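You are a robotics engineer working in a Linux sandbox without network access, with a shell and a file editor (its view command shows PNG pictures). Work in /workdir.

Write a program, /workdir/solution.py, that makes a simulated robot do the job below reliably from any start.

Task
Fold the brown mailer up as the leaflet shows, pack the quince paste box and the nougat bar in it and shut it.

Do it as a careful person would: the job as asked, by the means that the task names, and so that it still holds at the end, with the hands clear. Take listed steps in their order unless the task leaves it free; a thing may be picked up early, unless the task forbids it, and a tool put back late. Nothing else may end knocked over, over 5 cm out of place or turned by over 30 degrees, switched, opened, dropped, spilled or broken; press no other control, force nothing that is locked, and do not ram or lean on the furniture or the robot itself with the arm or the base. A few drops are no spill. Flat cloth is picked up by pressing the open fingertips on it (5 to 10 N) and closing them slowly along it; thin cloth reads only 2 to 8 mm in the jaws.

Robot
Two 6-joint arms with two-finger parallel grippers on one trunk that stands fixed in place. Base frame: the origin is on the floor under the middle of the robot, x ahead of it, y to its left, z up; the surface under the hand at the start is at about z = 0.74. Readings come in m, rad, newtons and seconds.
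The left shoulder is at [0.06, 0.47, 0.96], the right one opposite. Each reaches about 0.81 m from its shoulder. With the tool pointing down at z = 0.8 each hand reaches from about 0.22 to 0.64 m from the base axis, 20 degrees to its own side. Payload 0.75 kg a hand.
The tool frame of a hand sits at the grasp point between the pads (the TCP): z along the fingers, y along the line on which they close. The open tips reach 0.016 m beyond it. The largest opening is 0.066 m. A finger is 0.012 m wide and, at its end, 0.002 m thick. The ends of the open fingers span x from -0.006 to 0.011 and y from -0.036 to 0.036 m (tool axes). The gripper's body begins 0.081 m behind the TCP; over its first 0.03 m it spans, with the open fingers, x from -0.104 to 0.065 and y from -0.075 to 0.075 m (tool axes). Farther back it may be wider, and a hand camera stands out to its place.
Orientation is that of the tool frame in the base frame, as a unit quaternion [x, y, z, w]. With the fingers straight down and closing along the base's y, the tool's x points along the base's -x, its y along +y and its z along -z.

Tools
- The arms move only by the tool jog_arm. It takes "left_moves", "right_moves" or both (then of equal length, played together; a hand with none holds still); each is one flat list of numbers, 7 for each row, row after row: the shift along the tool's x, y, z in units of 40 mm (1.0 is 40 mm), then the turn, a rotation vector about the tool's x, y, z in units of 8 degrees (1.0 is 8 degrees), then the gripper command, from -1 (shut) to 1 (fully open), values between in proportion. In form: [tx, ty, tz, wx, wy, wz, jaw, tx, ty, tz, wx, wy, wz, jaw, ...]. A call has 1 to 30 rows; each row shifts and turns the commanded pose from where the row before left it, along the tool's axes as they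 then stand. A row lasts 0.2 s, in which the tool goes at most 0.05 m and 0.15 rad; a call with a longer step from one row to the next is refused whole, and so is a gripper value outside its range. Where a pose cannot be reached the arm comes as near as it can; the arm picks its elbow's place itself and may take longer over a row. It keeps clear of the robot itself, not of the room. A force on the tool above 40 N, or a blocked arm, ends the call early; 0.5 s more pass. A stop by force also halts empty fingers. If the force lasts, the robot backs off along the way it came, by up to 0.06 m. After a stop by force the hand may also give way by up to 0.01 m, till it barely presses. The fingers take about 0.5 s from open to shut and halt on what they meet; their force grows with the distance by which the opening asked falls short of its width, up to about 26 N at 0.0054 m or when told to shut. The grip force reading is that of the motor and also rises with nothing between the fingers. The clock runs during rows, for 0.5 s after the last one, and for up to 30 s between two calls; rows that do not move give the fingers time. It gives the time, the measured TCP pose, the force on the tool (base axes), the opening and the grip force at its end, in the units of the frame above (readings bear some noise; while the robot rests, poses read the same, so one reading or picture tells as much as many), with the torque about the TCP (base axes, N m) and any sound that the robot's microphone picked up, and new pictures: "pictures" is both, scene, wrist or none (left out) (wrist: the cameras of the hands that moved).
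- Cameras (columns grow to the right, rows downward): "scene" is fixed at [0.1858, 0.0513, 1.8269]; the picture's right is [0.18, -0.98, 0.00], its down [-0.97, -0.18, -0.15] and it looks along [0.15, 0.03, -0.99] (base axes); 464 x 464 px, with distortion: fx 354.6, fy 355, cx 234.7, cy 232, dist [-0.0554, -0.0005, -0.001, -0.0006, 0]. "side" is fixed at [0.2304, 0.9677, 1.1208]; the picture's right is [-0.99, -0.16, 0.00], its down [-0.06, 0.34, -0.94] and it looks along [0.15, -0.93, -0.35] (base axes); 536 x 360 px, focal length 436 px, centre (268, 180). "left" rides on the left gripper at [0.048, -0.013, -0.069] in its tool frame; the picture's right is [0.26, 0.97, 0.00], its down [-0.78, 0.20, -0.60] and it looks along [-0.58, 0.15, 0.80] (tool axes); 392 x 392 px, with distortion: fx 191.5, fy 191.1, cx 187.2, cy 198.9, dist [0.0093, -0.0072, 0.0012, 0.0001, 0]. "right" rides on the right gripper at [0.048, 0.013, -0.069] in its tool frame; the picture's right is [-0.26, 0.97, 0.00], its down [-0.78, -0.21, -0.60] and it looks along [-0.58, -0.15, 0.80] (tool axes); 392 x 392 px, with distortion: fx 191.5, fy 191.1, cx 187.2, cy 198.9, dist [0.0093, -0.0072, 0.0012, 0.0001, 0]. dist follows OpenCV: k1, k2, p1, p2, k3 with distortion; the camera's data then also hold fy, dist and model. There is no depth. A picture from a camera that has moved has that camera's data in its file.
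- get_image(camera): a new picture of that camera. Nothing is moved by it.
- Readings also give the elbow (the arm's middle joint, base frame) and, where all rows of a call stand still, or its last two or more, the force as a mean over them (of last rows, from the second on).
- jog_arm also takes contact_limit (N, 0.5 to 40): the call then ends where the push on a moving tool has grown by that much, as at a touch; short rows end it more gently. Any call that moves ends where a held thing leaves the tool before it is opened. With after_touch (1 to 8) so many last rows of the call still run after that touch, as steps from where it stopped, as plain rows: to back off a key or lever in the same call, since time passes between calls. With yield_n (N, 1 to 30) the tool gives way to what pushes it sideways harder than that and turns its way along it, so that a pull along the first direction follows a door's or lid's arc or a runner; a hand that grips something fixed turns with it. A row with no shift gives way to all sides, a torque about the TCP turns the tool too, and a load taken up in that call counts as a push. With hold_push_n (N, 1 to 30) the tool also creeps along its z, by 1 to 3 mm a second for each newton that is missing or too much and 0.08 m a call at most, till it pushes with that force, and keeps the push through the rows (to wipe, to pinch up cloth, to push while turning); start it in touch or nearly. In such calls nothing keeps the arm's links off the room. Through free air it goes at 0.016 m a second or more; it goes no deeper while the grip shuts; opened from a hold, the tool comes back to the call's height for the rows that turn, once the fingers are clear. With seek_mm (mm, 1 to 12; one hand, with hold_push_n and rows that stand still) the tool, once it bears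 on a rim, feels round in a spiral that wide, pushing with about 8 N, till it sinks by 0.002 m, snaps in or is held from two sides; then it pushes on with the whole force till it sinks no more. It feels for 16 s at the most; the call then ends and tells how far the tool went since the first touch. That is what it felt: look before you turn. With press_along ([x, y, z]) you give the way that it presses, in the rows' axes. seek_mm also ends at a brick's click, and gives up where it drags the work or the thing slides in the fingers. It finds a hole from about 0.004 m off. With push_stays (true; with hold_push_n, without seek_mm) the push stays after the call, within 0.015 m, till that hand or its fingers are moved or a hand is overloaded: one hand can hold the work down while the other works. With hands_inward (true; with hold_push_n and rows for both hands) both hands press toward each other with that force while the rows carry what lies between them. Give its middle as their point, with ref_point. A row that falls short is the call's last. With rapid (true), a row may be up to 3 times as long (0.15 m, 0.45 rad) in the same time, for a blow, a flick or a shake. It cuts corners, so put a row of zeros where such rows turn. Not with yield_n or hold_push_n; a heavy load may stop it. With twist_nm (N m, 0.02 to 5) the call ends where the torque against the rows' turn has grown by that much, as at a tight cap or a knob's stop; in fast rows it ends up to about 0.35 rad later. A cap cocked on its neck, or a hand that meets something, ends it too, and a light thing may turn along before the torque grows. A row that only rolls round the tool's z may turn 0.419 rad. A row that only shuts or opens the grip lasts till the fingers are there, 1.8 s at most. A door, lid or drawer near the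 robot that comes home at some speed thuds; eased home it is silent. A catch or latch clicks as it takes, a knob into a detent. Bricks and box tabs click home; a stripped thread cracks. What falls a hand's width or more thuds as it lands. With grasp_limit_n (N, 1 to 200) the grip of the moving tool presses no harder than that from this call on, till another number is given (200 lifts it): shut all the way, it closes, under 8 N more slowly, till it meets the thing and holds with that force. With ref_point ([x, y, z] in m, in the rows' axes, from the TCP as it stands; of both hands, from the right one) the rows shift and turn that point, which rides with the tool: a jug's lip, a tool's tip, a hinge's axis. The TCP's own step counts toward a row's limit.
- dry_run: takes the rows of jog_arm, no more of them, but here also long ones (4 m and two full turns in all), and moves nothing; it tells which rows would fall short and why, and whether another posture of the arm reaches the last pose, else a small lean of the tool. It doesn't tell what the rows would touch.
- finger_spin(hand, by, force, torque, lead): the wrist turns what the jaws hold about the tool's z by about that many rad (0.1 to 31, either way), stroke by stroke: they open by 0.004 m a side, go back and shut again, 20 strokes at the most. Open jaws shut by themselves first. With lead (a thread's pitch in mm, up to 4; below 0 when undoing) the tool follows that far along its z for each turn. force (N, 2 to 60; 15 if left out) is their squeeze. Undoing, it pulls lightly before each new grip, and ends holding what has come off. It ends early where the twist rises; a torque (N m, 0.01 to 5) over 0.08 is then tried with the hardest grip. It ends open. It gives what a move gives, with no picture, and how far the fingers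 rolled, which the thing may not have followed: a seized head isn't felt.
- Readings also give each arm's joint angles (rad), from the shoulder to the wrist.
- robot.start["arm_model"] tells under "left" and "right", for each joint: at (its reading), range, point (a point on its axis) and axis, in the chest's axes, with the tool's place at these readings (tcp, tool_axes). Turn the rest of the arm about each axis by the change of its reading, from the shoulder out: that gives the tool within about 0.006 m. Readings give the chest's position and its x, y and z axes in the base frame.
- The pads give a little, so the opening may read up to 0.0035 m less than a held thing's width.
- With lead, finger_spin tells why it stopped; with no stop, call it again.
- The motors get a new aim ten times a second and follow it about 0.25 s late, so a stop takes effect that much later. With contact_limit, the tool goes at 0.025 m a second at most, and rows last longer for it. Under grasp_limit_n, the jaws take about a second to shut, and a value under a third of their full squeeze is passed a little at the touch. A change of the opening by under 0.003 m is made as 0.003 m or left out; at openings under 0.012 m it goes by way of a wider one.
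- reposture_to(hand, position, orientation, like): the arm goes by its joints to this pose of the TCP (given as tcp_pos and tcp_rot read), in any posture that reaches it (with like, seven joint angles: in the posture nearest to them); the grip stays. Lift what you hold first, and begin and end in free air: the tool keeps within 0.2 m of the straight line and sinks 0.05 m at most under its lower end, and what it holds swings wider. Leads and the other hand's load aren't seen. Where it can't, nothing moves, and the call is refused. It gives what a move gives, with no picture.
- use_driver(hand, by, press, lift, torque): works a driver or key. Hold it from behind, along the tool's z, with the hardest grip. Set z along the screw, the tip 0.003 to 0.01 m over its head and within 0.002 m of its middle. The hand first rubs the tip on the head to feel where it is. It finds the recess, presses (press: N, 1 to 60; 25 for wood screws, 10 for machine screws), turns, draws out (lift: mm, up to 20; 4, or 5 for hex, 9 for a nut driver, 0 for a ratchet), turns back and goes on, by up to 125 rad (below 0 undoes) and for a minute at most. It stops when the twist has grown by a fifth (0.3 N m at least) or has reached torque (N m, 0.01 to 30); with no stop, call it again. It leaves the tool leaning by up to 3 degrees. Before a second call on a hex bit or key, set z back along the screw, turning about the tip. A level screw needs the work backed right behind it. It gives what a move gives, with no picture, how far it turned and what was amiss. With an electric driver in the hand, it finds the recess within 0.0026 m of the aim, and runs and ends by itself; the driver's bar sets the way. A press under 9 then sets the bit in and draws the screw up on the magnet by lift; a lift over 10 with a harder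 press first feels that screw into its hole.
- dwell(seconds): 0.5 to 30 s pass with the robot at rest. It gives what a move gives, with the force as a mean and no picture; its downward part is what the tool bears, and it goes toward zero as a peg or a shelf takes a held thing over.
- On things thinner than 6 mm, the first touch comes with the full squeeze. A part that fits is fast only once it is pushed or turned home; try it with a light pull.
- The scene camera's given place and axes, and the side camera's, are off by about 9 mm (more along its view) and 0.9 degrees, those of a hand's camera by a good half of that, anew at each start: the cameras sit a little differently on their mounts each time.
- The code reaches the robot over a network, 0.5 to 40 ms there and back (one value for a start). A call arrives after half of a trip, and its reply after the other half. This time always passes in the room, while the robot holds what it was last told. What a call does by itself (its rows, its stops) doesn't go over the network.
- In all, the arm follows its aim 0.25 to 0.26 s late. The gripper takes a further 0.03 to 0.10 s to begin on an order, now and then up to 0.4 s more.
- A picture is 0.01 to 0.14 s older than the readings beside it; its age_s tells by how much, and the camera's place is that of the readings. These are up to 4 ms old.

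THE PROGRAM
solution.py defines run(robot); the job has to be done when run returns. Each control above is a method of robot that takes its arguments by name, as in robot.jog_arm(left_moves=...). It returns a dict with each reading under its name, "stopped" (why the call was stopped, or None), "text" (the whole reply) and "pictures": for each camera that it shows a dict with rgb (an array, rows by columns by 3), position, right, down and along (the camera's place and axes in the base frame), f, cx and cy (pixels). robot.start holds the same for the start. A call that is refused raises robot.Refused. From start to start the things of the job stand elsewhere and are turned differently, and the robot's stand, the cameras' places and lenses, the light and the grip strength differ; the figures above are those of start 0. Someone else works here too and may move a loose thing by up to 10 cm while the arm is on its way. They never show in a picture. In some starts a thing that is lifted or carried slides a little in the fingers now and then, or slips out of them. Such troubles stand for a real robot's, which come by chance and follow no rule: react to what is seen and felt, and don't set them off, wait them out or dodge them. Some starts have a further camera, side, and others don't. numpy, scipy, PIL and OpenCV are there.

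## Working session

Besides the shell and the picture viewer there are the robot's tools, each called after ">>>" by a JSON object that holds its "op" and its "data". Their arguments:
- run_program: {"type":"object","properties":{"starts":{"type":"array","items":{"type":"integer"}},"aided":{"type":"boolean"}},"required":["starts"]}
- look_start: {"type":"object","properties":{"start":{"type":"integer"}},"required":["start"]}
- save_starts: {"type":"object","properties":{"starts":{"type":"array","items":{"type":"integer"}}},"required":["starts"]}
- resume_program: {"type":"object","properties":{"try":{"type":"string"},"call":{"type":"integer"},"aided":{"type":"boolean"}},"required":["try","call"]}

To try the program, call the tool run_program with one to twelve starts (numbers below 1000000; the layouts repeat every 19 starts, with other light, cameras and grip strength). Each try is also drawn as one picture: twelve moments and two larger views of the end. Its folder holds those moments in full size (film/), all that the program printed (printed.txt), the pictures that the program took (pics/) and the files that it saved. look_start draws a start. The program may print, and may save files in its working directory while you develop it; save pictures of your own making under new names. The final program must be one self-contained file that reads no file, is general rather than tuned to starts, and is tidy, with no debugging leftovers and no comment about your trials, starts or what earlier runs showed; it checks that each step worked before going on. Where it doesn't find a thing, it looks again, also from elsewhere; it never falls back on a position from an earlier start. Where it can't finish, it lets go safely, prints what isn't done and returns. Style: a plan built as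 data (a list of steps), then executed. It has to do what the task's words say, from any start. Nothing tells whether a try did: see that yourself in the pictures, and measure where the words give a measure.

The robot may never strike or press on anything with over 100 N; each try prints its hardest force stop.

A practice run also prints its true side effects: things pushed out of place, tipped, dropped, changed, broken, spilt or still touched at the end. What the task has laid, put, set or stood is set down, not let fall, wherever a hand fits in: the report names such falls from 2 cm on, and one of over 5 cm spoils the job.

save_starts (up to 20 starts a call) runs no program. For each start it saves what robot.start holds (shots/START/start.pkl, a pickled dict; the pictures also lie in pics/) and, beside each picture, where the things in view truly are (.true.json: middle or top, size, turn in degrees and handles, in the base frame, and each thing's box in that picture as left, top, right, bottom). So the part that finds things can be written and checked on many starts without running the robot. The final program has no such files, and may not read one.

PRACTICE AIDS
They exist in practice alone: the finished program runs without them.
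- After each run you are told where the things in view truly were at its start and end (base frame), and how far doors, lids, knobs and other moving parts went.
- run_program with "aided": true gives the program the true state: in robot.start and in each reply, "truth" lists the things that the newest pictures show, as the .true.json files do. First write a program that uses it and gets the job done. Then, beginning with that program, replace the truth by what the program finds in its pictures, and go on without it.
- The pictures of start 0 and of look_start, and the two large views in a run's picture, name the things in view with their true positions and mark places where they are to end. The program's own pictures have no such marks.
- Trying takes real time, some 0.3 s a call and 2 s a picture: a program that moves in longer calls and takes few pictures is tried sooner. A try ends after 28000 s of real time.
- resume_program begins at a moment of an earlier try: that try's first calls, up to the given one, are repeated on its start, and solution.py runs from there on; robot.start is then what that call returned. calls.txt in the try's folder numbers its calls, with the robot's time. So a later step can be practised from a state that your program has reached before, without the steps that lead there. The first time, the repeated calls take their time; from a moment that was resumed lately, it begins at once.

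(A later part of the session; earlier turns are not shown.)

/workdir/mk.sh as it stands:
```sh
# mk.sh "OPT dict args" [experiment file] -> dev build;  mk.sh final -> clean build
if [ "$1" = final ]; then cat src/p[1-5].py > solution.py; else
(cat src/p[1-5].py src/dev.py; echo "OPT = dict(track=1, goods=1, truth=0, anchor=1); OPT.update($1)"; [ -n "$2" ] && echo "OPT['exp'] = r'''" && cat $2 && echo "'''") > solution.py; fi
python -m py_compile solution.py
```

```bash
cd /workdir && cat src/p2.py
```

```text
# ---------------------------------------------------------------------------------------------
# The mailer

CARD = 3.0

# A panel hangs on its parent by a crease through `pivot` along `axis`. Its outline runs
# anticlockwise in the flat blank; `free` lists the sides of the outline that are cut edges.
Panel = namedtuple('Panel', 'parent pivot axis outline free')


def box_outline(x0, x1, y0, y1):
    return [(x0, y0), (x1, y0), (x1, y1), (x0, y1)]


def make_panels():
    ear = [(59, 90), (116.3, 90), (114.5, 115.2), (100.8, 140.3), (63, 140.3), (59.2, 136.2)]
    wing = [(122, 82), (220.8, 82), (202.5, 134.4), (167, 134.4), (152.2, 124.7), (137.3, 112.7),
            (128.5, 102.6), (123.3, 92)]
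    tuck = [(229, -76.2), (266, -76), (276.5, -72), (281.5, -66.3), (284, -59), (284, 59), (281.5, 66.3),
            (276.5, 72), (266, 76), (229, 76.2)]
    panels = {
        'floor': Panel(None, None, None, box_outline(-56.5, 56.5, -93.1, 93.1), []),
        'front': Panel('floor', -56.5 * X, Y, box_outline(-117.8, -56.5, -90, 90), [3]),
        'back': Panel('floor', 56.5 * X, -Y, box_outline(56.5, 119.8, -90, 90), []),
        'lid': Panel('back', 119.8 * X, -Y, box_outline(119.8, 229, -82, 82), []),
        'tuck': Panel('lid', 229 * X, -Y, tuck, range(9))}
    for side in (1, -1):
        for name, parent, y, outline, flip, free in (
                ('front ear', 'front', 90, ear, -1, range(1, 6)),
                ('back ear', 'back', 90, ear, 1, range(1, 6)),
                ('wing', 'lid', 82, wing, 1, range(1, 8)),
                ('outer', 'floor', 93.1, box_outline(-57.3, 57.3, 93.1, 156.1), 1, [1, 3]),
                ('top', ('outer', side), 156.1, box_outline(-54, 54, 156.1, 163), 1, []),
                ('inner', ('top', side), 163, [(-53.3, 163), (53.3, 163), (50.5, 221.6), (-50.5, 221.6)], 1,
                 [1, 2, 3])):
            outline = [(flip * a, side * b) for a, b in outline]
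            if flip * side < 0:
                outline, free = outline[:1] + outline[:0:-1], [len(outline) - 1 - i for i in free]
            panels[name, side] = Panel(parent, side * y * Y, side * X, outline, free)
    return panels


PANELS = make_panels()
SLOTS = [box_outline(x0, x0 + 23, y0, y0 + 4.2)[::-1] for x0 in (-41, 18) for y0 in (83.1, -87.3)]


def panel_frame(name, angles):
    """Origin and axes that take a panel from the flat blank to its place at these crease angles."""
    panel = PANELS[name]
    if panel.parent is None:
        return np.zeros(3), np.eye(3)
    origin, axes = panel_frame(panel.parent, angles)
    fold, pivot = turn(panel.axis, angles.get(name, 0)), panel.pivot + Z * CARD / 2
    return origin + axes @ (pivot - fold @ pivot), axes @ fold


def on_panel(name, angles, point, axes=np.eye(3)):
    origin, frame = panel_frame(name, angles)
    return origin + frame @ point, frame @ axes


def floor_frame(pose):
    """Origin and axes of the mailer's frame for a pose (x, y, yaw)."""
    return vec(pose[0], pose[1], TABLE), turn(Z, pose[2])


def side_samples(outline, sides, spacing):
    """Points along some sides of a flat outline, with the outward normal at each."""
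    points, normals = [np.zeros((0, 3))], [np.zeros((0, 3))]
    for i in sides:
        start, end = vec(*outline[i], 0), vec(*outline[(i + 1) % len(outline)], 0)
        length = np.linalg.norm(end - start)
        if length > 5:
            count, along = max(1, int((length - 2) / spacing)), (end - start) / length
            points.append(start + np.outer(1 + (np.arange(count) + 0.5) / count * (length - 2), along))
            normals.append(np.tile(np.cross(along, Z), (count, 1)))
    return np.vstack(points), np.vstack(normals)


def blank_edges():
    """Points on the cut edges of the flat blank's upper face, with their outward normals."""
    parts = [side_samples(panel.outline, panel.free, 4) for panel in PANELS.values()]
    parts += [side_samples(slot, range(4), 4) for slot in SLOTS]
    points, normals = map(np.vstack, zip(*parts))
    notch = (points[:, 0] < -117) & (abs(points[:, 1]) < 12)
    tabs = (abs(points[:, 1]) > 221) & (abs(abs(points[:, 0]) - 29.5) < 12)
    return points[~(notch | tabs)] + Z * CARD, normals[~(notch | tabs)]


BLANK_POINTS, BLANK_NORMALS = blank_edges()


# ---------------------------------------------------------------------------------------------
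# Pictures

def camera_pose(picture):
    left, _, right = np.linalg.svd(np.c_[picture['right'], picture['down'], picture['along']])
    return 1000 * np.array(picture['position'], float), left @ right


def nudged(pose, change):
    return pose[0] + change[:3], cv2.Rodrigues(np.array(change[3:], float))[0] @ pose[1]


class View:
    """A picture with its camera's lens and pose."""

    def __init__(self, picture, pose=None):
        self.pose = pose or camera_pose(picture)
        self.focal = vec(picture['f'], picture.get('fy', picture['f']))
        self.centre = vec(picture['cx'], picture['cy'])
        self.distortion = vec(*picture.get('dist', [0] * 5))
        self.rgb = np.asarray(picture['rgb'], np.float32)
        # Card and wood differ most in blue. Both are warm in colour, unlike the robot.
        self.shade = cv2.GaussianBlur(np.log(self.rgb @ np.float32([0.1, 0.3, 0.6]) + 8), (0, 0), 0.6)
        red, _, blue = cv2.split(cv2.GaussianBlur(self.rgb, (0, 0), 1.0))
        warm = ((red - blue) / (red + 10) > 0.14) & (red > 25)
        self.warm = cv2.erode(warm.astype(np.float32), np.ones((3, 3), np.uint8))

    def project(self, points, pose=None):
        origin, axes = pose or self.pose
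        local = (points - origin) @ axes
        x, y = np.moveaxis(local[..., :2] / np.maximum(local[..., 2:], 0.1), -1, 0)
        k1, k2, p1, p2, k3 = self.distortion
        r = np.minimum(x * x + y * y, 3.0)
        scale = 1 + r * (k1 + r * (k2 + r * k3))
        return self.centre + self.focal * np.stack([x * scale + 2 * p1 * x * y + p2 * (r + 2 * x * x),
                                                    y * scale + 2 * p2 * x * y + p1 * (r + 2 * y * y)], -1)

    def inside(self, pixels):
        return ((pixels > 3) & (pixels < np.array(self.shade.shape[::-1]) - 4)).all(-1)

    def plan(self, image, corner, size, grain, height):
        """The image as a map of a level plane: rows along x and columns along y from a corner."""
        points = np.stack([*np.mgrid[:size[0], :size[1]] * grain, np.full(size, height)], -1) + [*corner, TABLE]
        return cv2.remap(image, self.project(points).astype(np.float32), None, cv2.INTER_LINEAR)

    def steps(self, points, tangents, normals, reach, pose=None):
        """Across each edge point, how much brighter the inner side is at offsets up to reach.
        Returns the pixels, their outward normals, the offsets and the steps."""
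        pixels = self.project(points, pose)
        along = self.project(points + tangents, pose) - pixels
        along /= np.linalg.norm(along, axis=1)[:, None] + 1e-9
        across = along[:, ::-1] * [-1, 1]
        across *= np.sign(((self.project(points + normals, pose) - pixels) * across).sum(1))[:, None]
        offsets = np.arange(-reach - 1, reach + 1.01, 0.5)
        line = pixels[:, None] + across[:, None] * offsets[:, None]
        profile = np.mean([pick(self.shade, line + k * along[:, None]) for k in (-1, 0, 1)], 0)
        return pixels, across, offsets[1:-1], profile[:, :-2] - profile[:, 2:]


def pick(image, pixels):
    return map_coordinates(image, [pixels[..., 1], pixels[..., 0]], order=1, mode='nearest')


def strongest(offsets, steps):
    """Offset and height of the clearest step near the middle of each row."""
    rows = np.arange(len(steps))
    merit = (np.minimum(steps, 0.12) + 0.05 * steps) * np.exp(-0.5 * (offsets / offsets[-2]) ** 2)
    best = 1 + merit[:, 1:-1].argmax(1)
    for _ in range(2):
        best = best + (steps[rows, best + 1] > steps[rows, best]) - (steps[rows, best - 1] > steps[rows, best])
        best = np.clip(best, 1, len(offsets) - 2)
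    before, peak, after = (steps[rows, best + k] for k in (-1, 0, 1))
    part = np.clip(0.5 * (before - after) / np.minimum(before - 2 * peak + after, -1e-6), -1, 1)
    return offsets[best] + 0.5 * part, peak


def match_blank(view, guess, reach, scales):
    """Slide the flat blank's outline over a map of the table. Returns its best pose and scale."""
    grain, low, size = 2.0, vec(-170, -290), np.array([260, 290])
    corner, whole = guess[:2] + low - reach, tuple(size + 2 * int(reach / grain))
    shade = cv2.GaussianBlur(view.plan(view.shade, corner, whole, grain, CARD), (0, 0), 1.2)
    usable = cv2.erode(view.plan(view.warm, corner, whole, grain, CARD), np.ones((5, 5), np.uint8)) > 0.9
    fall = (-np.clip(np.dstack(np.gradient(shade)), -0.025, 0.025) * usable[..., None]).astype(np.float32)
    best = -1, None, None
    for yaw in guess[2] + np.arange(-12, 12.1, 1.5):
        for scale in scales:
            template = np.zeros((*size, 2), np.float32)
            cells = np.round(((BLANK_POINTS @ turn(Z, yaw).T)[:, :2] * scale - low) / grain).astype(int)
            template[tuple(np.clip(cells, 0, size - 1).T)] = (BLANK_NORMALS @ turn(Z, yaw).T)[:, :2]
            _, score, _, cell = cv2.minMaxLoc(cv2.matchTemplate(fall, template, cv2.TM_CCORR))
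            if score > best[0]:
                best = score, vec(*(guess[:2] - reach + grain * np.array(cell[::-1])), yaw), scale
    return best[1:]


def seek_blank(view, pose, scales):
    """Roughly where the camera must have been for the flat blank to lie at `pose`."""
    origin, axes = floor_frame(pose)
    seen, scale = match_blank(view, pose, 70, scales)
    pixels = view.project((BLANK_POINTS * [scale, scale, 1]) @ turn(Z, seen[2]).T + floor_frame(seen)[0])
    keep = view.inside(pixels)
    if keep.sum() < 60:
        return view.pose
    points = BLANK_POINTS[keep] @ axes.T + origin
    return nudged(view.pose, least_squares(
        lambda change: np.ravel(view.project(points, nudged(view.pose, change)) - pixels[keep]),
        np.zeros(6), x_scale='jac').x)


Sighting = namedtuple('Sighting', 'camera weight')


def sight_blank(view, pose, camera, reaches):
    """Exactly where the camera must have been for the flat blank to lie at `pose`, and how well
    each direction of that is known; None if the blank is not seen clearly."""
    origin, axes = floor_frame(pose)
    points, normals = BLANK_POINTS @ axes.T + origin, BLANK_NORMALS @ axes.T
    for reach in reaches:
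        pixels, across, offsets, steps = view.steps(points, np.cross(normals, Z), normals, reach, camera)
        offset, height = strongest(offsets, steps)
        pixels = pixels + across * offset[:, None]
        warmth = pick(view.warm, pixels - 2.5 * across) + pick(view.warm, pixels + 5 * across)
        clear = view.inside(pixels) & (warmth > 1.9)
        keep = clear & (height > 0.02)
        if keep.sum() < 40:
            return None

        def misfit(change):
            miss = view.project(points[keep], nudged(camera, change)) - pixels[keep]
            return np.r_[(miss * across[keep]).sum(1), change[:3] * 0.03, change[3:] * 5]

        result = least_squares(misfit, np.zeros(6), loss='cauchy', f_scale=reach / 4, x_scale='jac')
        camera = nudged(camera, result.x)
    if (abs(result.fun[:-6]) < 0.8).sum() < 0.5 * clear.sum():
        return None
    slopes = result.jac[:-6]
    return Sighting(camera, np.linalg.cholesky(slopes.T @ slopes * 20 / len(slopes) + 1e-9 * np.eye(6)).T)


def fit_errors(arms, sightings, guess):
    """The arms' errors and the blank's pose that best explain the sightings (arm, joints, sighting),
    which were made with the blank assumed at `guess`."""
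    origin, axes = floor_frame(guess)

    def unpack(values):
        errors = {arm: values[18 * i:18 * i + 18] * Arm.ERROR_SPREAD for i, arm in enumerate(arms)}
        return errors, guess + values[-3:] * [20, 20, 2]

    def misfit(values):
        errors, pose = unpack(values)
        new_origin, new_axes = floor_frame(pose)
        back, misses = axes @ new_axes.T, [0.5 * values]
        for arm, joints, (camera, weight) in sightings:
            place, frame = arm.camera(joints, errors[arm])
            twist = cv2.Rodrigues(back @ frame @ camera[1].T)[0].ravel()
            miss = weight @ np.r_[origin + back @ (place - new_origin) - camera[0], twist]
            misses.append(miss / (1 + miss @ miss / 100) ** 0.25)
        return np.concatenate(misses)

    result = least_squares(misfit, np.zeros(18 * len(arms) + 3), max_nfev=25)
    return (*unpack(result.x), np.linalg.norm(result.fun[len(result.x):].reshape(-1, 6), axis=1))


def measure_arms(arms, shots, pose):
    """The arms' errors and the blank's pose from pictures (arm, joints, view) of the flat blank.
    Each fit helps to find the blank in the pictures where it was missed before."""
    cameras = [seek_blank(view, pose, np.arange(0.85, 1.16, 0.05)) for _, _, view in shots]
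    for reaches in ((10, 7, 5, 4, 3, 2, 2), (7, 5, 4, 3, 2, 2), (4, 3, 2, 2)):
        sightings = [(arm, joints, sight_blank(view, pose, camera, reaches))
                     for (arm, joints, view), camera in zip(shots, cameras)]
        sightings = [each for each in sightings if each[2]]
        if len(sightings) < 4:
            raise Trouble('the hands do not see the blank')
        errors, pose, misses = fit_errors(arms, sightings, pose)
        cameras = [arm.camera(joints, errors[arm]) for arm, joints, _ in shots]
    agreed = [arm for (arm, _, _), miss in zip(sightings, misses) if miss < 6]
    if min(agreed.count(arm) for arm in arms) < 6:
        raise Trouble('the cameras do not agree on where the blank lies')
    return errors, pose
```

```bash
cd /workdir && cat src/p3.py; cat src/dev.py; sed -n 318,338p src/p4.py; cat lg.sh
```

```text
# ---------------------------------------------------------------------------------------------
# Following the mailer while it is folded

NAMES = list(PANELS)
PARENTS = np.array([NAMES.index(PANELS[name].parent or name) for name in NAMES])
COMPASS = np.array([(turn(Z, angle) @ X)[:2] for angle in range(0, 360, 45)]).T
EXTENTS = np.array([[(panel.outline @ COMPASS).max(0) - 0.5] for panel in PANELS.values()])
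DIRECTIONS = 12


def model_edges():
    """Points on the cut edges and creases, each with its outward normal, its panel, and whether it
    lies on a crease."""
    parts = [(*side_samples(slot, range(4), 5), 0, False) for slot in SLOTS]
    for index, panel in enumerate(PANELS.values()):
        parts.append((*side_samples(panel.outline, panel.free, 5), index, False))
        if panel.parent:
            points, normals = side_samples(panel.outline, range(len(panel.outline)), 5)
            on_crease = np.linalg.norm(np.cross(points - panel.pivot, panel.axis), axis=1) < 0.1
            parts.append((points[on_crease], normals[on_crease], index, True))
    points, normals, panels, creases = zip(*parts)
    counts = list(map(len, points))
    return np.vstack(points) + Z * CARD / 2, np.vstack(normals), np.repeat(panels, counts), np.repeat(creases, counts)


EDGE_POINTS, EDGE_NORMALS, EDGE_PANELS, EDGE_CREASES = model_edges()


def carried_by(name):
    """The panels that move when this one's crease is bent."""
    return [NAMES.index(name)] + [index for child in NAMES if PANELS[child].parent == name
                                  for index in carried_by(child)]


class EdgeMap:
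    """How clearly a view shows an edge or a thin line at each pixel, for each direction. The card
    may be lighter or darker than what lies behind it. The value is negative where there is no
    edge, and zero where the robot is in the way."""

    def __init__(self, view):
        self.view = view
        red, _, blue = cv2.split(np.log(view.rgb + 8))
        channels = (cv2.GaussianBlur(np.log(view.rgb.mean(2) + 8), (0, 0), 0.3), P['chroma'] * cv2.GaussianBlur(blue - red, (0, 0), 0.7))
        robot = (view.warm < 0.5) & (view.rgb.max(2) < 90)
        robot = cv2.morphologyEx(robot.astype(np.uint8), cv2.MORPH_OPEN, np.ones((5, 5), np.uint8))
        usable = (cv2.dilate(robot, np.ones((5, 5), np.uint8)) == 0) & (cv2.dilate(view.warm, np.ones((9, 9))) > 0)
        usable[:3] = usable[-3:] = usable[:, :3] = usable[:, -3:] = False
        rows, columns = np.mgrid[-7:8, -7:8]
        maps = []
        for angle in np.arange(DIRECTIONS) * np.pi / DIRECTIONS:
            along = columns * np.cos(angle) + rows * np.sin(angle)
            across = (rows * np.cos(angle) - columns * np.sin(angle)) / P['across']
            bell = np.exp(-0.5 * (across ** 2 + (along / P['along']) ** 2))
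            bell /= bell.sum()
            kernels = across * bell, P['even'] * (across ** 2 - (across ** 2 * bell).sum()) * bell
            energy = np.sqrt(sum(cv2.filter2D(channel, -1, kernel) ** 2 for channel in channels for kernel in kernels))
            around = cv2.GaussianBlur(energy, (0, 0), P['around'])
            maps.append(usable * ((energy - around) / (around + P['floor']) - P['base']))
        self.maps = np.array(maps)

    def cells(self, points, tangents):
        """Direction, row and column of each edge point, and its weight by its length in the picture."""
        pixels = self.view.project(points)
        along = self.view.project(points + tangents) - pixels
        direction = np.round(np.arctan2(along[..., 1], along[..., 0]) * DIRECTIONS / np.pi) % DIRECTIONS
        return np.array([direction, pixels[..., 1], pixels[..., 0]]), np.minimum(np.linalg.norm(along, axis=-1), P['cap'])

    def read(self, points, tangents):
        cells, weights = self.cells(points, tangents)
        return map_coordinates(self.maps, cells, order=1) * weights

    def without(self, points, tangents):
        """A copy that is blank along these edges, so that no other edge is matched with them."""
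        rest = copy(self)
        rest.maps = self.maps.copy()
        cells, _ = self.cells(points + np.arange(-2, 3)[:, None, None] * tangents, tangents)
        direction, row, column = np.round(cells.reshape(3, -1, 1)).astype(int) + np.mgrid[-1:2, -1:2, -1:2].reshape(3, 1, -1)
        rest.maps[direction % DIRECTIONS, row.clip(0, rest.maps.shape[1] - 1), column.clip(0, rest.maps.shape[2] - 1)] = 0
        return rest


def edges_seen(maps, pose, angles, panels=None):
    """For each map, the points and tangents of the mailer's edges that its camera can see."""
    origin, floor = floor_frame(pose)
    origins, axes = map(np.array, zip(*(panel_frame(name, angles) for name in NAMES)))
    origins, axes = origin + origins @ floor.T, floor @ axes
    keep = np.isin(np.where(EDGE_CREASES, PARENTS[EDGE_PANELS], EDGE_PANELS), panels or range(len(NAMES)))
    own, crease = EDGE_PANELS[keep], EDGE_CREASES[keep]
    sense = np.copysign(1, [angles.get(name, 0) for name in NAMES])[own, None]
    middles = origins[own] + np.einsum('nij,nj->ni', axes[own], EDGE_POINTS[keep])
    outward, face = np.einsum('nij,nj->ni', axes[own], EDGE_NORMALS[keep]), axes[own, :, 2]
    faces = sense * face, sense * axes[PARENTS[own], :, 2]
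    inward = sum(faces) / np.linalg.norm(sum(faces), axis=1)[:, None]
    for each in maps:
        camera = each.view.pose[0]
        sight = camera - middles
        facing_us = [(sight * normal).sum(1) > 0 for normal in (face, outward, *faces)]
        on_cut = face * np.where(facing_us[0], 1, -1)[:, None] * np.where(facing_us[1], P['cutshift'], 1)[:, None]
        on_fold = P['fold'] * inward * np.where(facing_us[2] & facing_us[3], 1, -1)[:, None]
        points = middles + CARD / 2 * np.where(crease[:, None], on_fold, on_cut)
        local = points @ axes - (np.einsum('ni,nij->nj', origins, axes) + Z * CARD / 2)[:, None]
        eye = (np.einsum('ni,nij->nj', camera - origins, axes) - Z * CARD / 2)[:, None]
        part = local[..., 2:] / (local[..., 2:] - eye[..., 2:])
        hits = (local + part * (eye - local))[..., :2]
        hidden = ((part[..., 0] > 1e-6) & (part[..., 0] < 1) & (hits @ COMPASS < EXTENTS).all(2))
        hidden = (hidden & (crease | (own != np.arange(len(NAMES))[:, None]))).any(0)
        yield each, points[~hidden], np.cross(outward, face)[~hidden]


def agreement(maps, pose, angles, panels=None):
    return sum(each.read(points, tangents).sum() for each, points, tangents in edges_seen(maps, pose, angles, panels))


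def unexplained(maps, pose, angles, panels):
    """The maps without the edges of these panels."""
    return [each.without(points, tangents) for each, points, tangents in edges_seen(maps, pose, angles, panels)]


def whole_agreement(maps, pose, angles):
    total = 0
    for index in range(len(NAMES)):
        total += agreement(maps, pose, angles, [index])
        maps = unexplained(maps, pose, angles, [index])
    return total


def best_shift(maps, pose, angles, step, count, thinning=1):
    """The best pose on a grid of so many steps to either side, in x, y and yaw."""
    seen, (origin, _) = list(edges_seen(maps, pose, angles)), floor_frame(pose)
    grid = np.arange(-count, count + 1) * step
    shifts = np.stack(np.meshgrid(grid, grid, 0), -1).reshape(-1, 1, 3)
    yaws = grid[abs(grid) <= 60] / 2
    scores = np.array([sum(each.read(origin + shifts + (points[::thinning] - origin) @ turn(Z, yaw).T,
                                     tangents[::thinning] @ turn(Z, yaw).T).sum(1) for each, points, tangents in seen)
                       for yaw in yaws])
    yaw, shift = np.unravel_index(scores.argmax(), scores.shape)
    return pose + shifts[shift, 0] + yaws[yaw] * Z


P = dict(chroma=1.5, across=0.9, along=3.0, even=0.7, around=3.5, floor=0.006, cap=0.8, pow=1, cutshift=0, price=1.5, sigma=5, base=0.2, fold=1.0, lost=-3, clear=0.12)


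# The angles that each kind of crease can rest at, and the step in which they are searched.
RANGES = {'front': (0, 110, 2), 'back': (0, 110, 1), 'lid': (-75, 94, 1), 'tuck': (-20, 100, 2),
          'front ear': (-60, 110, 2), 'back ear': (-60, 110, 2), 'wing': (-20, 110, 2),
          'outer': (0, 92, 1.5), 'top': (-2, 96, 2), 'inner': (-2, 120, 2)}
FULL_RANGE = 170


def follower(name):
    """The crease that continues this one's chain, if any."""
    return next((child for child in NAMES if PANELS[child].parent == name
                 and (PANELS[child].axis == PANELS[name].axis).all()), None)


def surprise(angles, anchors):
    """The price of angles that are far from all those that could be expected."""
    return P['price'] * sum(np.log1p((min(abs(angles[name] - each[name]) for each in anchors) / P['sigma']) ** 2) for name in angles)


def best_bend(maps, pose, angles, anchors, name, reach, fineness=1):
    """Bend one crease to where it fits best: once as it is, once with the next one bending back.
    With no reach it stays as it is, unless its panels are missing there and plainly seen elsewhere."""
    low, high, step = RANGES[name if isinstance(name, str) else name[0]]
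    panels, step, best = carried_by(name), step / fineness, angles
    maps = unexplained(maps, pose, angles, [index for index in range(len(NAMES)) if index not in panels])
    if not reach and agreement(maps, pose, angles, panels) > -3:
        return angles
    count = int((reach or FULL_RANGE) / step)
    for other in (None, follower(name))[:1 + bool(follower(name))]:
        trials = [{**best, name: best[name] + change, **({other: best[other] - change} if other else {})}
                  for change in np.arange(-count, count + 1) * step if low <= best[name] + change <= high or not change]
        best = max(trials, key=lambda trial: agreement(maps, pose, trial, panels) - surprise(trial, anchors))
    return best if reach or agreement(maps, pose, best, panels) > 12 else angles


def clarity(maps, pose, angles):
    """The mean clearness of the mailer's edges, where the robot does not hide them."""
    seen = list(edges_seen(maps, pose, angles))
    values = np.concatenate([each.read(points, tangents) for each, points, tangents in seen])
    weights = np.concatenate([each.cells(points, tangents)[1] for each, points, tangents in seen])
    return values.sum() / (weights[values != 0].sum() + 50)


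def track(views, pose, angles, expected, settled):
    """The mailer's pose and crease angles, or None. The search starts from the last known state,
    from the expected one and from halfway between, first near the last pose and then farther off.
    The creases in `settled` have had no reason to change."""
    maps, anchors = [EdgeMap(view) for view in views], (angles, {**angles, **expected})
    halfway = {name: (angle + anchors[1][name]) / 2 for name, angle in angles.items()}
    starts = (*anchors, halfway)[:1 + min(len(expected), 2)]
    loose = [name for name in angles if name in expected or name not in settled]

    def merit(state):
        return whole_agreement(maps, *state) - surprise(state[1], anchors)

    def polish(pose, angles, reaches, fineness=1):
        for name in sorted(reaches, key=NAMES.index):
            angles = best_bend(maps, pose, angles, anchors, name, reaches[name], fineness)
        return best_shift(maps, pose, angles, 1 / fineness, 3), angles

    for far in (False, True):
        states = []
        for start in starts:
            place = best_shift(maps[-1:], pose, start, 5, 40, 6) if far else pose
            place = best_shift(maps, best_shift(maps, place, start, 3, 12, 4), start, 1, 2)
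            states.append(polish(place, start, dict.fromkeys(expected, FULL_RANGE)))
        state = max(states, key=merit)
        for names, reach, fineness in ((loose, 16, 1), (expected, FULL_RANGE, 1), (angles, 0, 1), (loose, 6, 1),
                                       (loose, 2, 2)):
            state = polish(*state, dict.fromkeys(names, reach), fineness)
        if clarity(maps, *state) > P['clear']:
            return state
    return None


# ---------------------------------------------------------------------------------------------
# Finding the goods

# size: length, width, height. colour: weights for red, green and blue that set it off from the
# table. side: where it lies at first. slot: its x in the mailer. tilt: the hand's as it is set down.
Good = namedtuple('Good', 'name size colour side slot tilt')
QUINCE = Good('quince paste box', (110, 46, 19), (0, 1.5, -0.5), -1, 22, 15)
NOUGAT = Good('nougat bar', (125, 34, 18), (-0.5, 0.5, 1), 1, -26, -13)

# Where a good lies, in the base frame: its middle, the direction of its length, its size as it lies.
Place = namedtuple('Place', 'middle yaw size')


def match_top(view, image, place, yaws, grain, reach):
    """Slide the outline of a box's top face over a map at its height. Returns the best place, and
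    how clearly (up to 1) each of the four sides stands out there."""
    cells = np.arange(-int((reach + place.size[0] / 2) / grain) - 3, int((reach + place.size[0] / 2) / grain) + 4)
    grid = np.stack(np.meshgrid(cells * grain, cells * grain, place.size[2] / 2, indexing='ij'), -1)[:, :, 0]
    results = []
    for yaw in place.yaw + yaws:
        points = place.middle + grid @ turn(Z, yaw).T
        pixels = view.project(points)
        plan, unseen = pick(image, pixels), ~view.inside(pixels)
        sides = []
        for axis, sense in ((0, 1), (0, -1), (1, 1), (1, -1)):
            step = np.tanh((np.roll(plan, 2 * sense, axis) - np.roll(plan, -2 * sense, axis)) / 0.2)
            step = uniform_filter1d(np.where(unseen, 0.35, step), int(place.size[1 - axis] / grain) - 2, 1 - axis)
            sides.append(shifted(step, -sense * place.size[axis] / 2 / grain * np.eye(2)[axis], order=1))
        merit = (np.mean(sides, 0) + np.min(sides, 0)) * (abs(grid[..., :2]).max(-1) <= reach)
        cell = np.unravel_index(merit.argmax(), merit.shape)
        results.append((merit[cell], place._replace(middle=points[cell] - Z * place.size[2] / 2, yaw=yaw),
                        [side[cell] for side in sides]))
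    return max(results, key=lambda result: result[0])[1:]


def measure_good(view, good, spot):
    """Where a good lies round about a spot, or None. It may lie flat or on its side, and on the
    table, on the other good or on the mailer's rim."""
    image = cv2.GaussianBlur(np.log(view.rgb + 8) @ np.float32(good.colour), (0, 0), 0.7)
    length, width, height = good.size
    for size, level in ((good.size, 1), (good.size, 12), (good.size, 22), ((length, height, width), 1), (good.size, 66)):
        place = Place(vec(*spot, TABLE + level + size[2] / 2), 0, size)
        place, _ = match_top(view, image, place, np.arange(0, 180, 5), 2, 170)
        place, sides = match_top(view, image, place, np.arange(-4, 4.1), 0.8, 6)
        if min(sides) > 0.3 and np.mean(sides) > 0.74:
            return place
    return None




# ======================================================================= development only
import pickle, time, traceback
np.set_printoptions(precision=1, suppress=True, linewidth=200)
NM = {'front wall': 'front', 'back wall': 'back', 'lid': 'lid', 'tuck flap': 'tuck'}
for _s, _n in ((1, 'left'), (-1, 'right')):
    for _a, _b in (('front ear', 'front ear'), ('back ear', 'back ear'), ('lid wing', 'wing'), ('outer wall', 'outer'), ('wall top', 'top'), ('inner wall', 'inner')):
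        NM[f'{_n} {_a}'] = (_b, _s)
def short(k): return k[0].upper() if isinstance(k, str) else ''.join(w[0] for w in k[0].split()) + 'LR'[k[1] < 0]
def show(A): return ' '.join(f'{short(k)}={v:.0f}' for k, v in A.items() if abs(v) > 1.5)
class Spy:
    def __init__(s, robot):
        s.robot, s.start, s.Refused, s.n, s.T, s.A, s.P = robot, robot.start, robot.Refused, 0, {}, {}, None
        s.out = open('out.txt', 'w'); s.job = None; s.pics = []; s.data = []; s.moves = []; s.clock = 0; s.off = None; s.eat(s.start); s.lastA = {}; s.snaps = {}
    def eat(s, r):
        s.clock = r.get('clock', s.clock)
        for t in r.get('truth', []):
            s.T[t['name']] = t
            if t['name'] == 'brown mailer': s.P = s.mine(vec(t['centre'][0] * 1000, t['centre'][1] * 1000, (t['yaw'] + 180) % 180 - 90))
            elif 'now' in t: s.A[NM[t['name'][13:]]] = t['now']
    def mine(s, p):
        if s.off is None: return p
        a, b = s.off
        return b + turn(Z, b[2] - a[2]) @ (p - a)
    def say(s, *a): print(*a, file=s.out, flush=True)
    def __getattr__(s, name):
        def f(**k):
            r = getattr(s.robot, name)(**k); s.n += 1; s.eat(r)
            if name == 'get_image': s.pics.append(r['pictures'][k['camera']])
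            elif s.job:
                t = f'  {s.n} {s.clock:.0f}s {name[:3]}'
                for a in s.job.arms.arm.values():
                    if a.name + '_moves' in k or k.get('hand') == a.name:
                        a.read(r); p = a.fingertips(a.joints)[0]; o, M = floor_frame(s.job.pose)
                        t += f" {a.name[0].upper()}{np.round((p - o) @ M).astype(int).tolist()} e{np.round((p - a.goal[0]) @ M, 1).tolist()} F{np.linalg.norm(r[a.name + '_contact_force']):.0f} w{a.width:.0f}".replace(', ', ',')
                        s.moves.append((s.n, a.name, a.aim, a.joints, a.trend, a.force))
                if r.get('stopped'): t += ' STOP ' + r['stopped'][:90]
                if r.get('heard'): t += ' HEARD ' + r['heard']
                if 'out of reach' in r['text']: t += ' OUT OF REACH'; print(r['text'][:900], file=s.out)
                ch = {k_: v for k_, v in s.A.items() if abs(v - s.lastA.get(k_, 0)) > 1.9}; s.lastA.update(ch)
                if s.P is not None and abs(s.P - s.job.pose).max() > 1.9: t += f' dP{np.round(s.P - s.job.pose).astype(int).tolist()}'
                s.snaps[s.n] = pickle.dumps({**state(s.job), 'T': {}})
                s.say(t, '|', ' '.join(f'{short(k_)}={v:.0f}' for k_, v in ch.items()))
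            return r
        return f
_View, _track, _measure, _fit, _carry, _Job, _run = View, track, measure_good, measure_arms, carry_out, Job, run
class View(_View):
    def __init__(s, picture, pose=None): _View.__init__(s, picture, pose); s.raw = ({k: v for k, v in picture.items()}, pose)
def track(views, pose, angles, expected, settled):
    t = time.process_time()
    est = _track(views, pose, angles, expected, settled) if OPT['track'] else None
    true = (SPY.P.copy(), {**angles, **SPY.A}) if SPY.P is not None else None
    SPY.data.append(('look', SPY.step, [v.raw for v in views], pose.copy(), dict(angles), expected, true, est))
    if est: SPY.say('SEEN', est[0], show(est[1]), f'{time.process_time() - t:.0f}s')
    else: SPY.say('LOST')
    if true and est:
        bad = [f'{short(k)}={v:.0f}/{true[1][k]:.0f}' for k, v in est[1].items() if abs(v - true[1][k]) > (9 if 'ear' in k[0] else 4.5)]
        if bad or abs(est[0] - true[0]).max() > 2.9: SPY.say('DIFF', est[0] - true[0], *bad)
    return true if true and OPT['truth'] else est
def measure_good(view, good, *more):
    est = _measure(view, good, *more) if OPT['goods'] else None
    t = SPY.T.get(good.name); true = t and Place(vec(*SPY.mine(1000 * np.array(t['centre']))[:2], 1000 * t['centre'][2]), t['yaw'], good.size)
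    SPY.data.append(('good', SPY.step, view.raw, tuple(good), true and tuple(true), est and tuple(est), more))
    SPY.say('GOOD', good.name[:3], true and (true.middle, true.yaw), est and (est.middle, round(est.yaw), est.size))
    return est if OPT['goods'] and not (true and OPT['truth']) else true
def measure_arms(arms, shots, guess):
    SPY.data.append(('cal', [(a.name, q, v.raw) for a, q, v in shots], guess, SPY.P))
    e, p = _fit(arms, shots, guess)
    SPY.say('CAL', p, 'true', SPY.P)
    for a in arms: SPY.say('  ', a.name, e[a] / Arm.ERROR_SPREAD)
    if SPY.P is not None and SPY.off is None:
        SPY.off = (SPY.P.copy(), p.copy()); SPY.P = p.copy()
    return e, p
def state(job):
    return dict(off=SPY.off, n=SPY.n, A=SPY.A, P=SPY.P, T=SPY.T, arm={k: dict(a.__dict__) for k, a in job.arms.arm.items()}, goods={tuple(k): tuple(v) for k, v in job.goods.items()},
                job={k: v for k, v in job.__dict__.items() if k not in ('robot', 'arms', 'goods')})
def carry_out(job, step):
    if step not in PLAN or SPY.depth:
        if step.lack(job, step.subject) > 0: SPY.say(f'NEED {step.name} call {SPY.n}')
        return _carry(job, step)
    i = PLAN.index(step); SPY.step = (i, step.name)
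    if i < SPY.first or i > OPT.get('last', 99): return
    SPY.states[i] = pickle.dumps(state(job)); SPY.say(f'STEP {i} {step.name} call {SPY.n} t={SPY.clock:.0f}')
    SPY.depth = 1; _carry(job, step); SPY.depth = 0
class Job(_Job):
    def __init__(s, robot):
        _Job.__init__(s, robot) if not OPT.get('resume') else s.restore(robot)
        SPY.job = s
    def restore(s, robot):
        name, i, *n = OPT['resume']; S = pickle.loads(pickle.load(open(f'/workdir/runs/{name}/{"snaps" if n else "states"}.pkl', 'rb'))[n[0] if n else i])
        s.robot = robot; s.arms = Arms.__new__(Arms); s.arms.robot = robot; s.arms.heard = ''; s.arms.arm = {}
        for k, d in S['arm'].items(): s.arms.arm[k] = Arm.__new__(Arm); s.arms.arm[k].__dict__.update(d)
        for a in s.arms.arm.values(): a.read(robot.start)
        s.__dict__.update(S['job']); s.goods = {Good(*k): Place(*v) for k, v in S['goods'].items()}
        SPY.first, SPY.n, SPY.off = i, S['n'], S.get('off')
        if 'truth' in robot.start: SPY.A, SPY.P, SPY.T = {**S['A'], **SPY.A}, S['P'], S['T']
def run(robot):
    global SPY, print
    SPY = Spy(robot); SPY.states, SPY.first, SPY.step, SPY.depth = {}, 0, None, 0
    import builtins
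    def print(*a, **k):
        builtins.print(*a, **k)
        if 'file' not in k: SPY.say('PRINT', *a)
    try: exec(OPT['exp'], {**globals(), 'job': Job(SPY)}) if OPT.get('exp') else _run(SPY)
    except Exception: SPY.say(traceback.format_exc()); builtins.print('CRASH')
    finally:
        SPY.say('END', SPY.n, SPY.clock, time.process_time())
        pickle.dump(SPY.snaps, open('snaps.pkl', 'wb')); pickle.dump(SPY.states, open('states.pkl', 'wb')); pickle.dump((SPY.data, SPY.moves), open('data.pkl', 'wb'))
    other.lift_off()


def front_finger(angle, gap, force):
    """One finger behind the front wall, holding it at an angle."""
    tilt, depth = np.interp(angle, [22, 60], [8, 15]), np.interp(angle, [22, 60], [17, 12])
    across = slope(-X, angle + 90)
    point = vec(-56.5, 35, 1.5) + 61.3 * slope(-X, angle) - depth * slope(-X, max(angle, 90 - tilt)) - 1.5 * across
    return by_finger(point, turn(X, -15) @ facing(-X, tilt, -1), -1, gap, force * across)


def fold_front_wall(job, side):
    """Card springs back, so the wall is bent far past upright and held there for a while."""
    work, other = job.hands(side)
    hold_for_front(other)
    start = front_finger(22, OPEN, 0)
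    work.travel(by_finger(vec(-130, 35, 150), start.axes, -1, OPEN))
    work.move([by_finger(point, start.axes, -1, OPEN) for point in (vec(-130, 35, 30), vec(-124, 35, 8))], step=15)
    work.move([front_finger(angle, np.interp(angle, [60, 120], [OPEN, 33]),
                            np.interp(angle, [22, 60, 75, 80, 148], [0.8, 5, 5.8, 7.6, 12.6]))
               for angle in (22, *range(30, 141, 10), 148)], step=6)
# lg.sh run from to : compact log
awk "/STEP $2 /,/STEP $3 |END/" runs/$1/out.txt | sed -E 's/ jog / /; s/stopped in row//; s/the commanded pose is now the( measured)?( one)?//; s/\(the readings are from after the stop\)?//' | cut -c1-${4:-130}
```

```bash
cd /workdir && sh mk.sh "track=1,goods=1,truth=0" && python fake.py 330 0 3 4,-2 2>&1 | tail -5
```

```text
fold the ears in                 t=378 reach 527 margin 13 lrail/deck(9,0.32)
roll a side wall in              t=605 reach 519 margin 23 hands(7,'rail|cam',0.73)
roll a side wall in              t=728 reach 518 margin 22 hands(8,'cam|rail',0.73)
slide the mailer into place      t=851 reach 590 margin 10
1029.0000000000011 316
```

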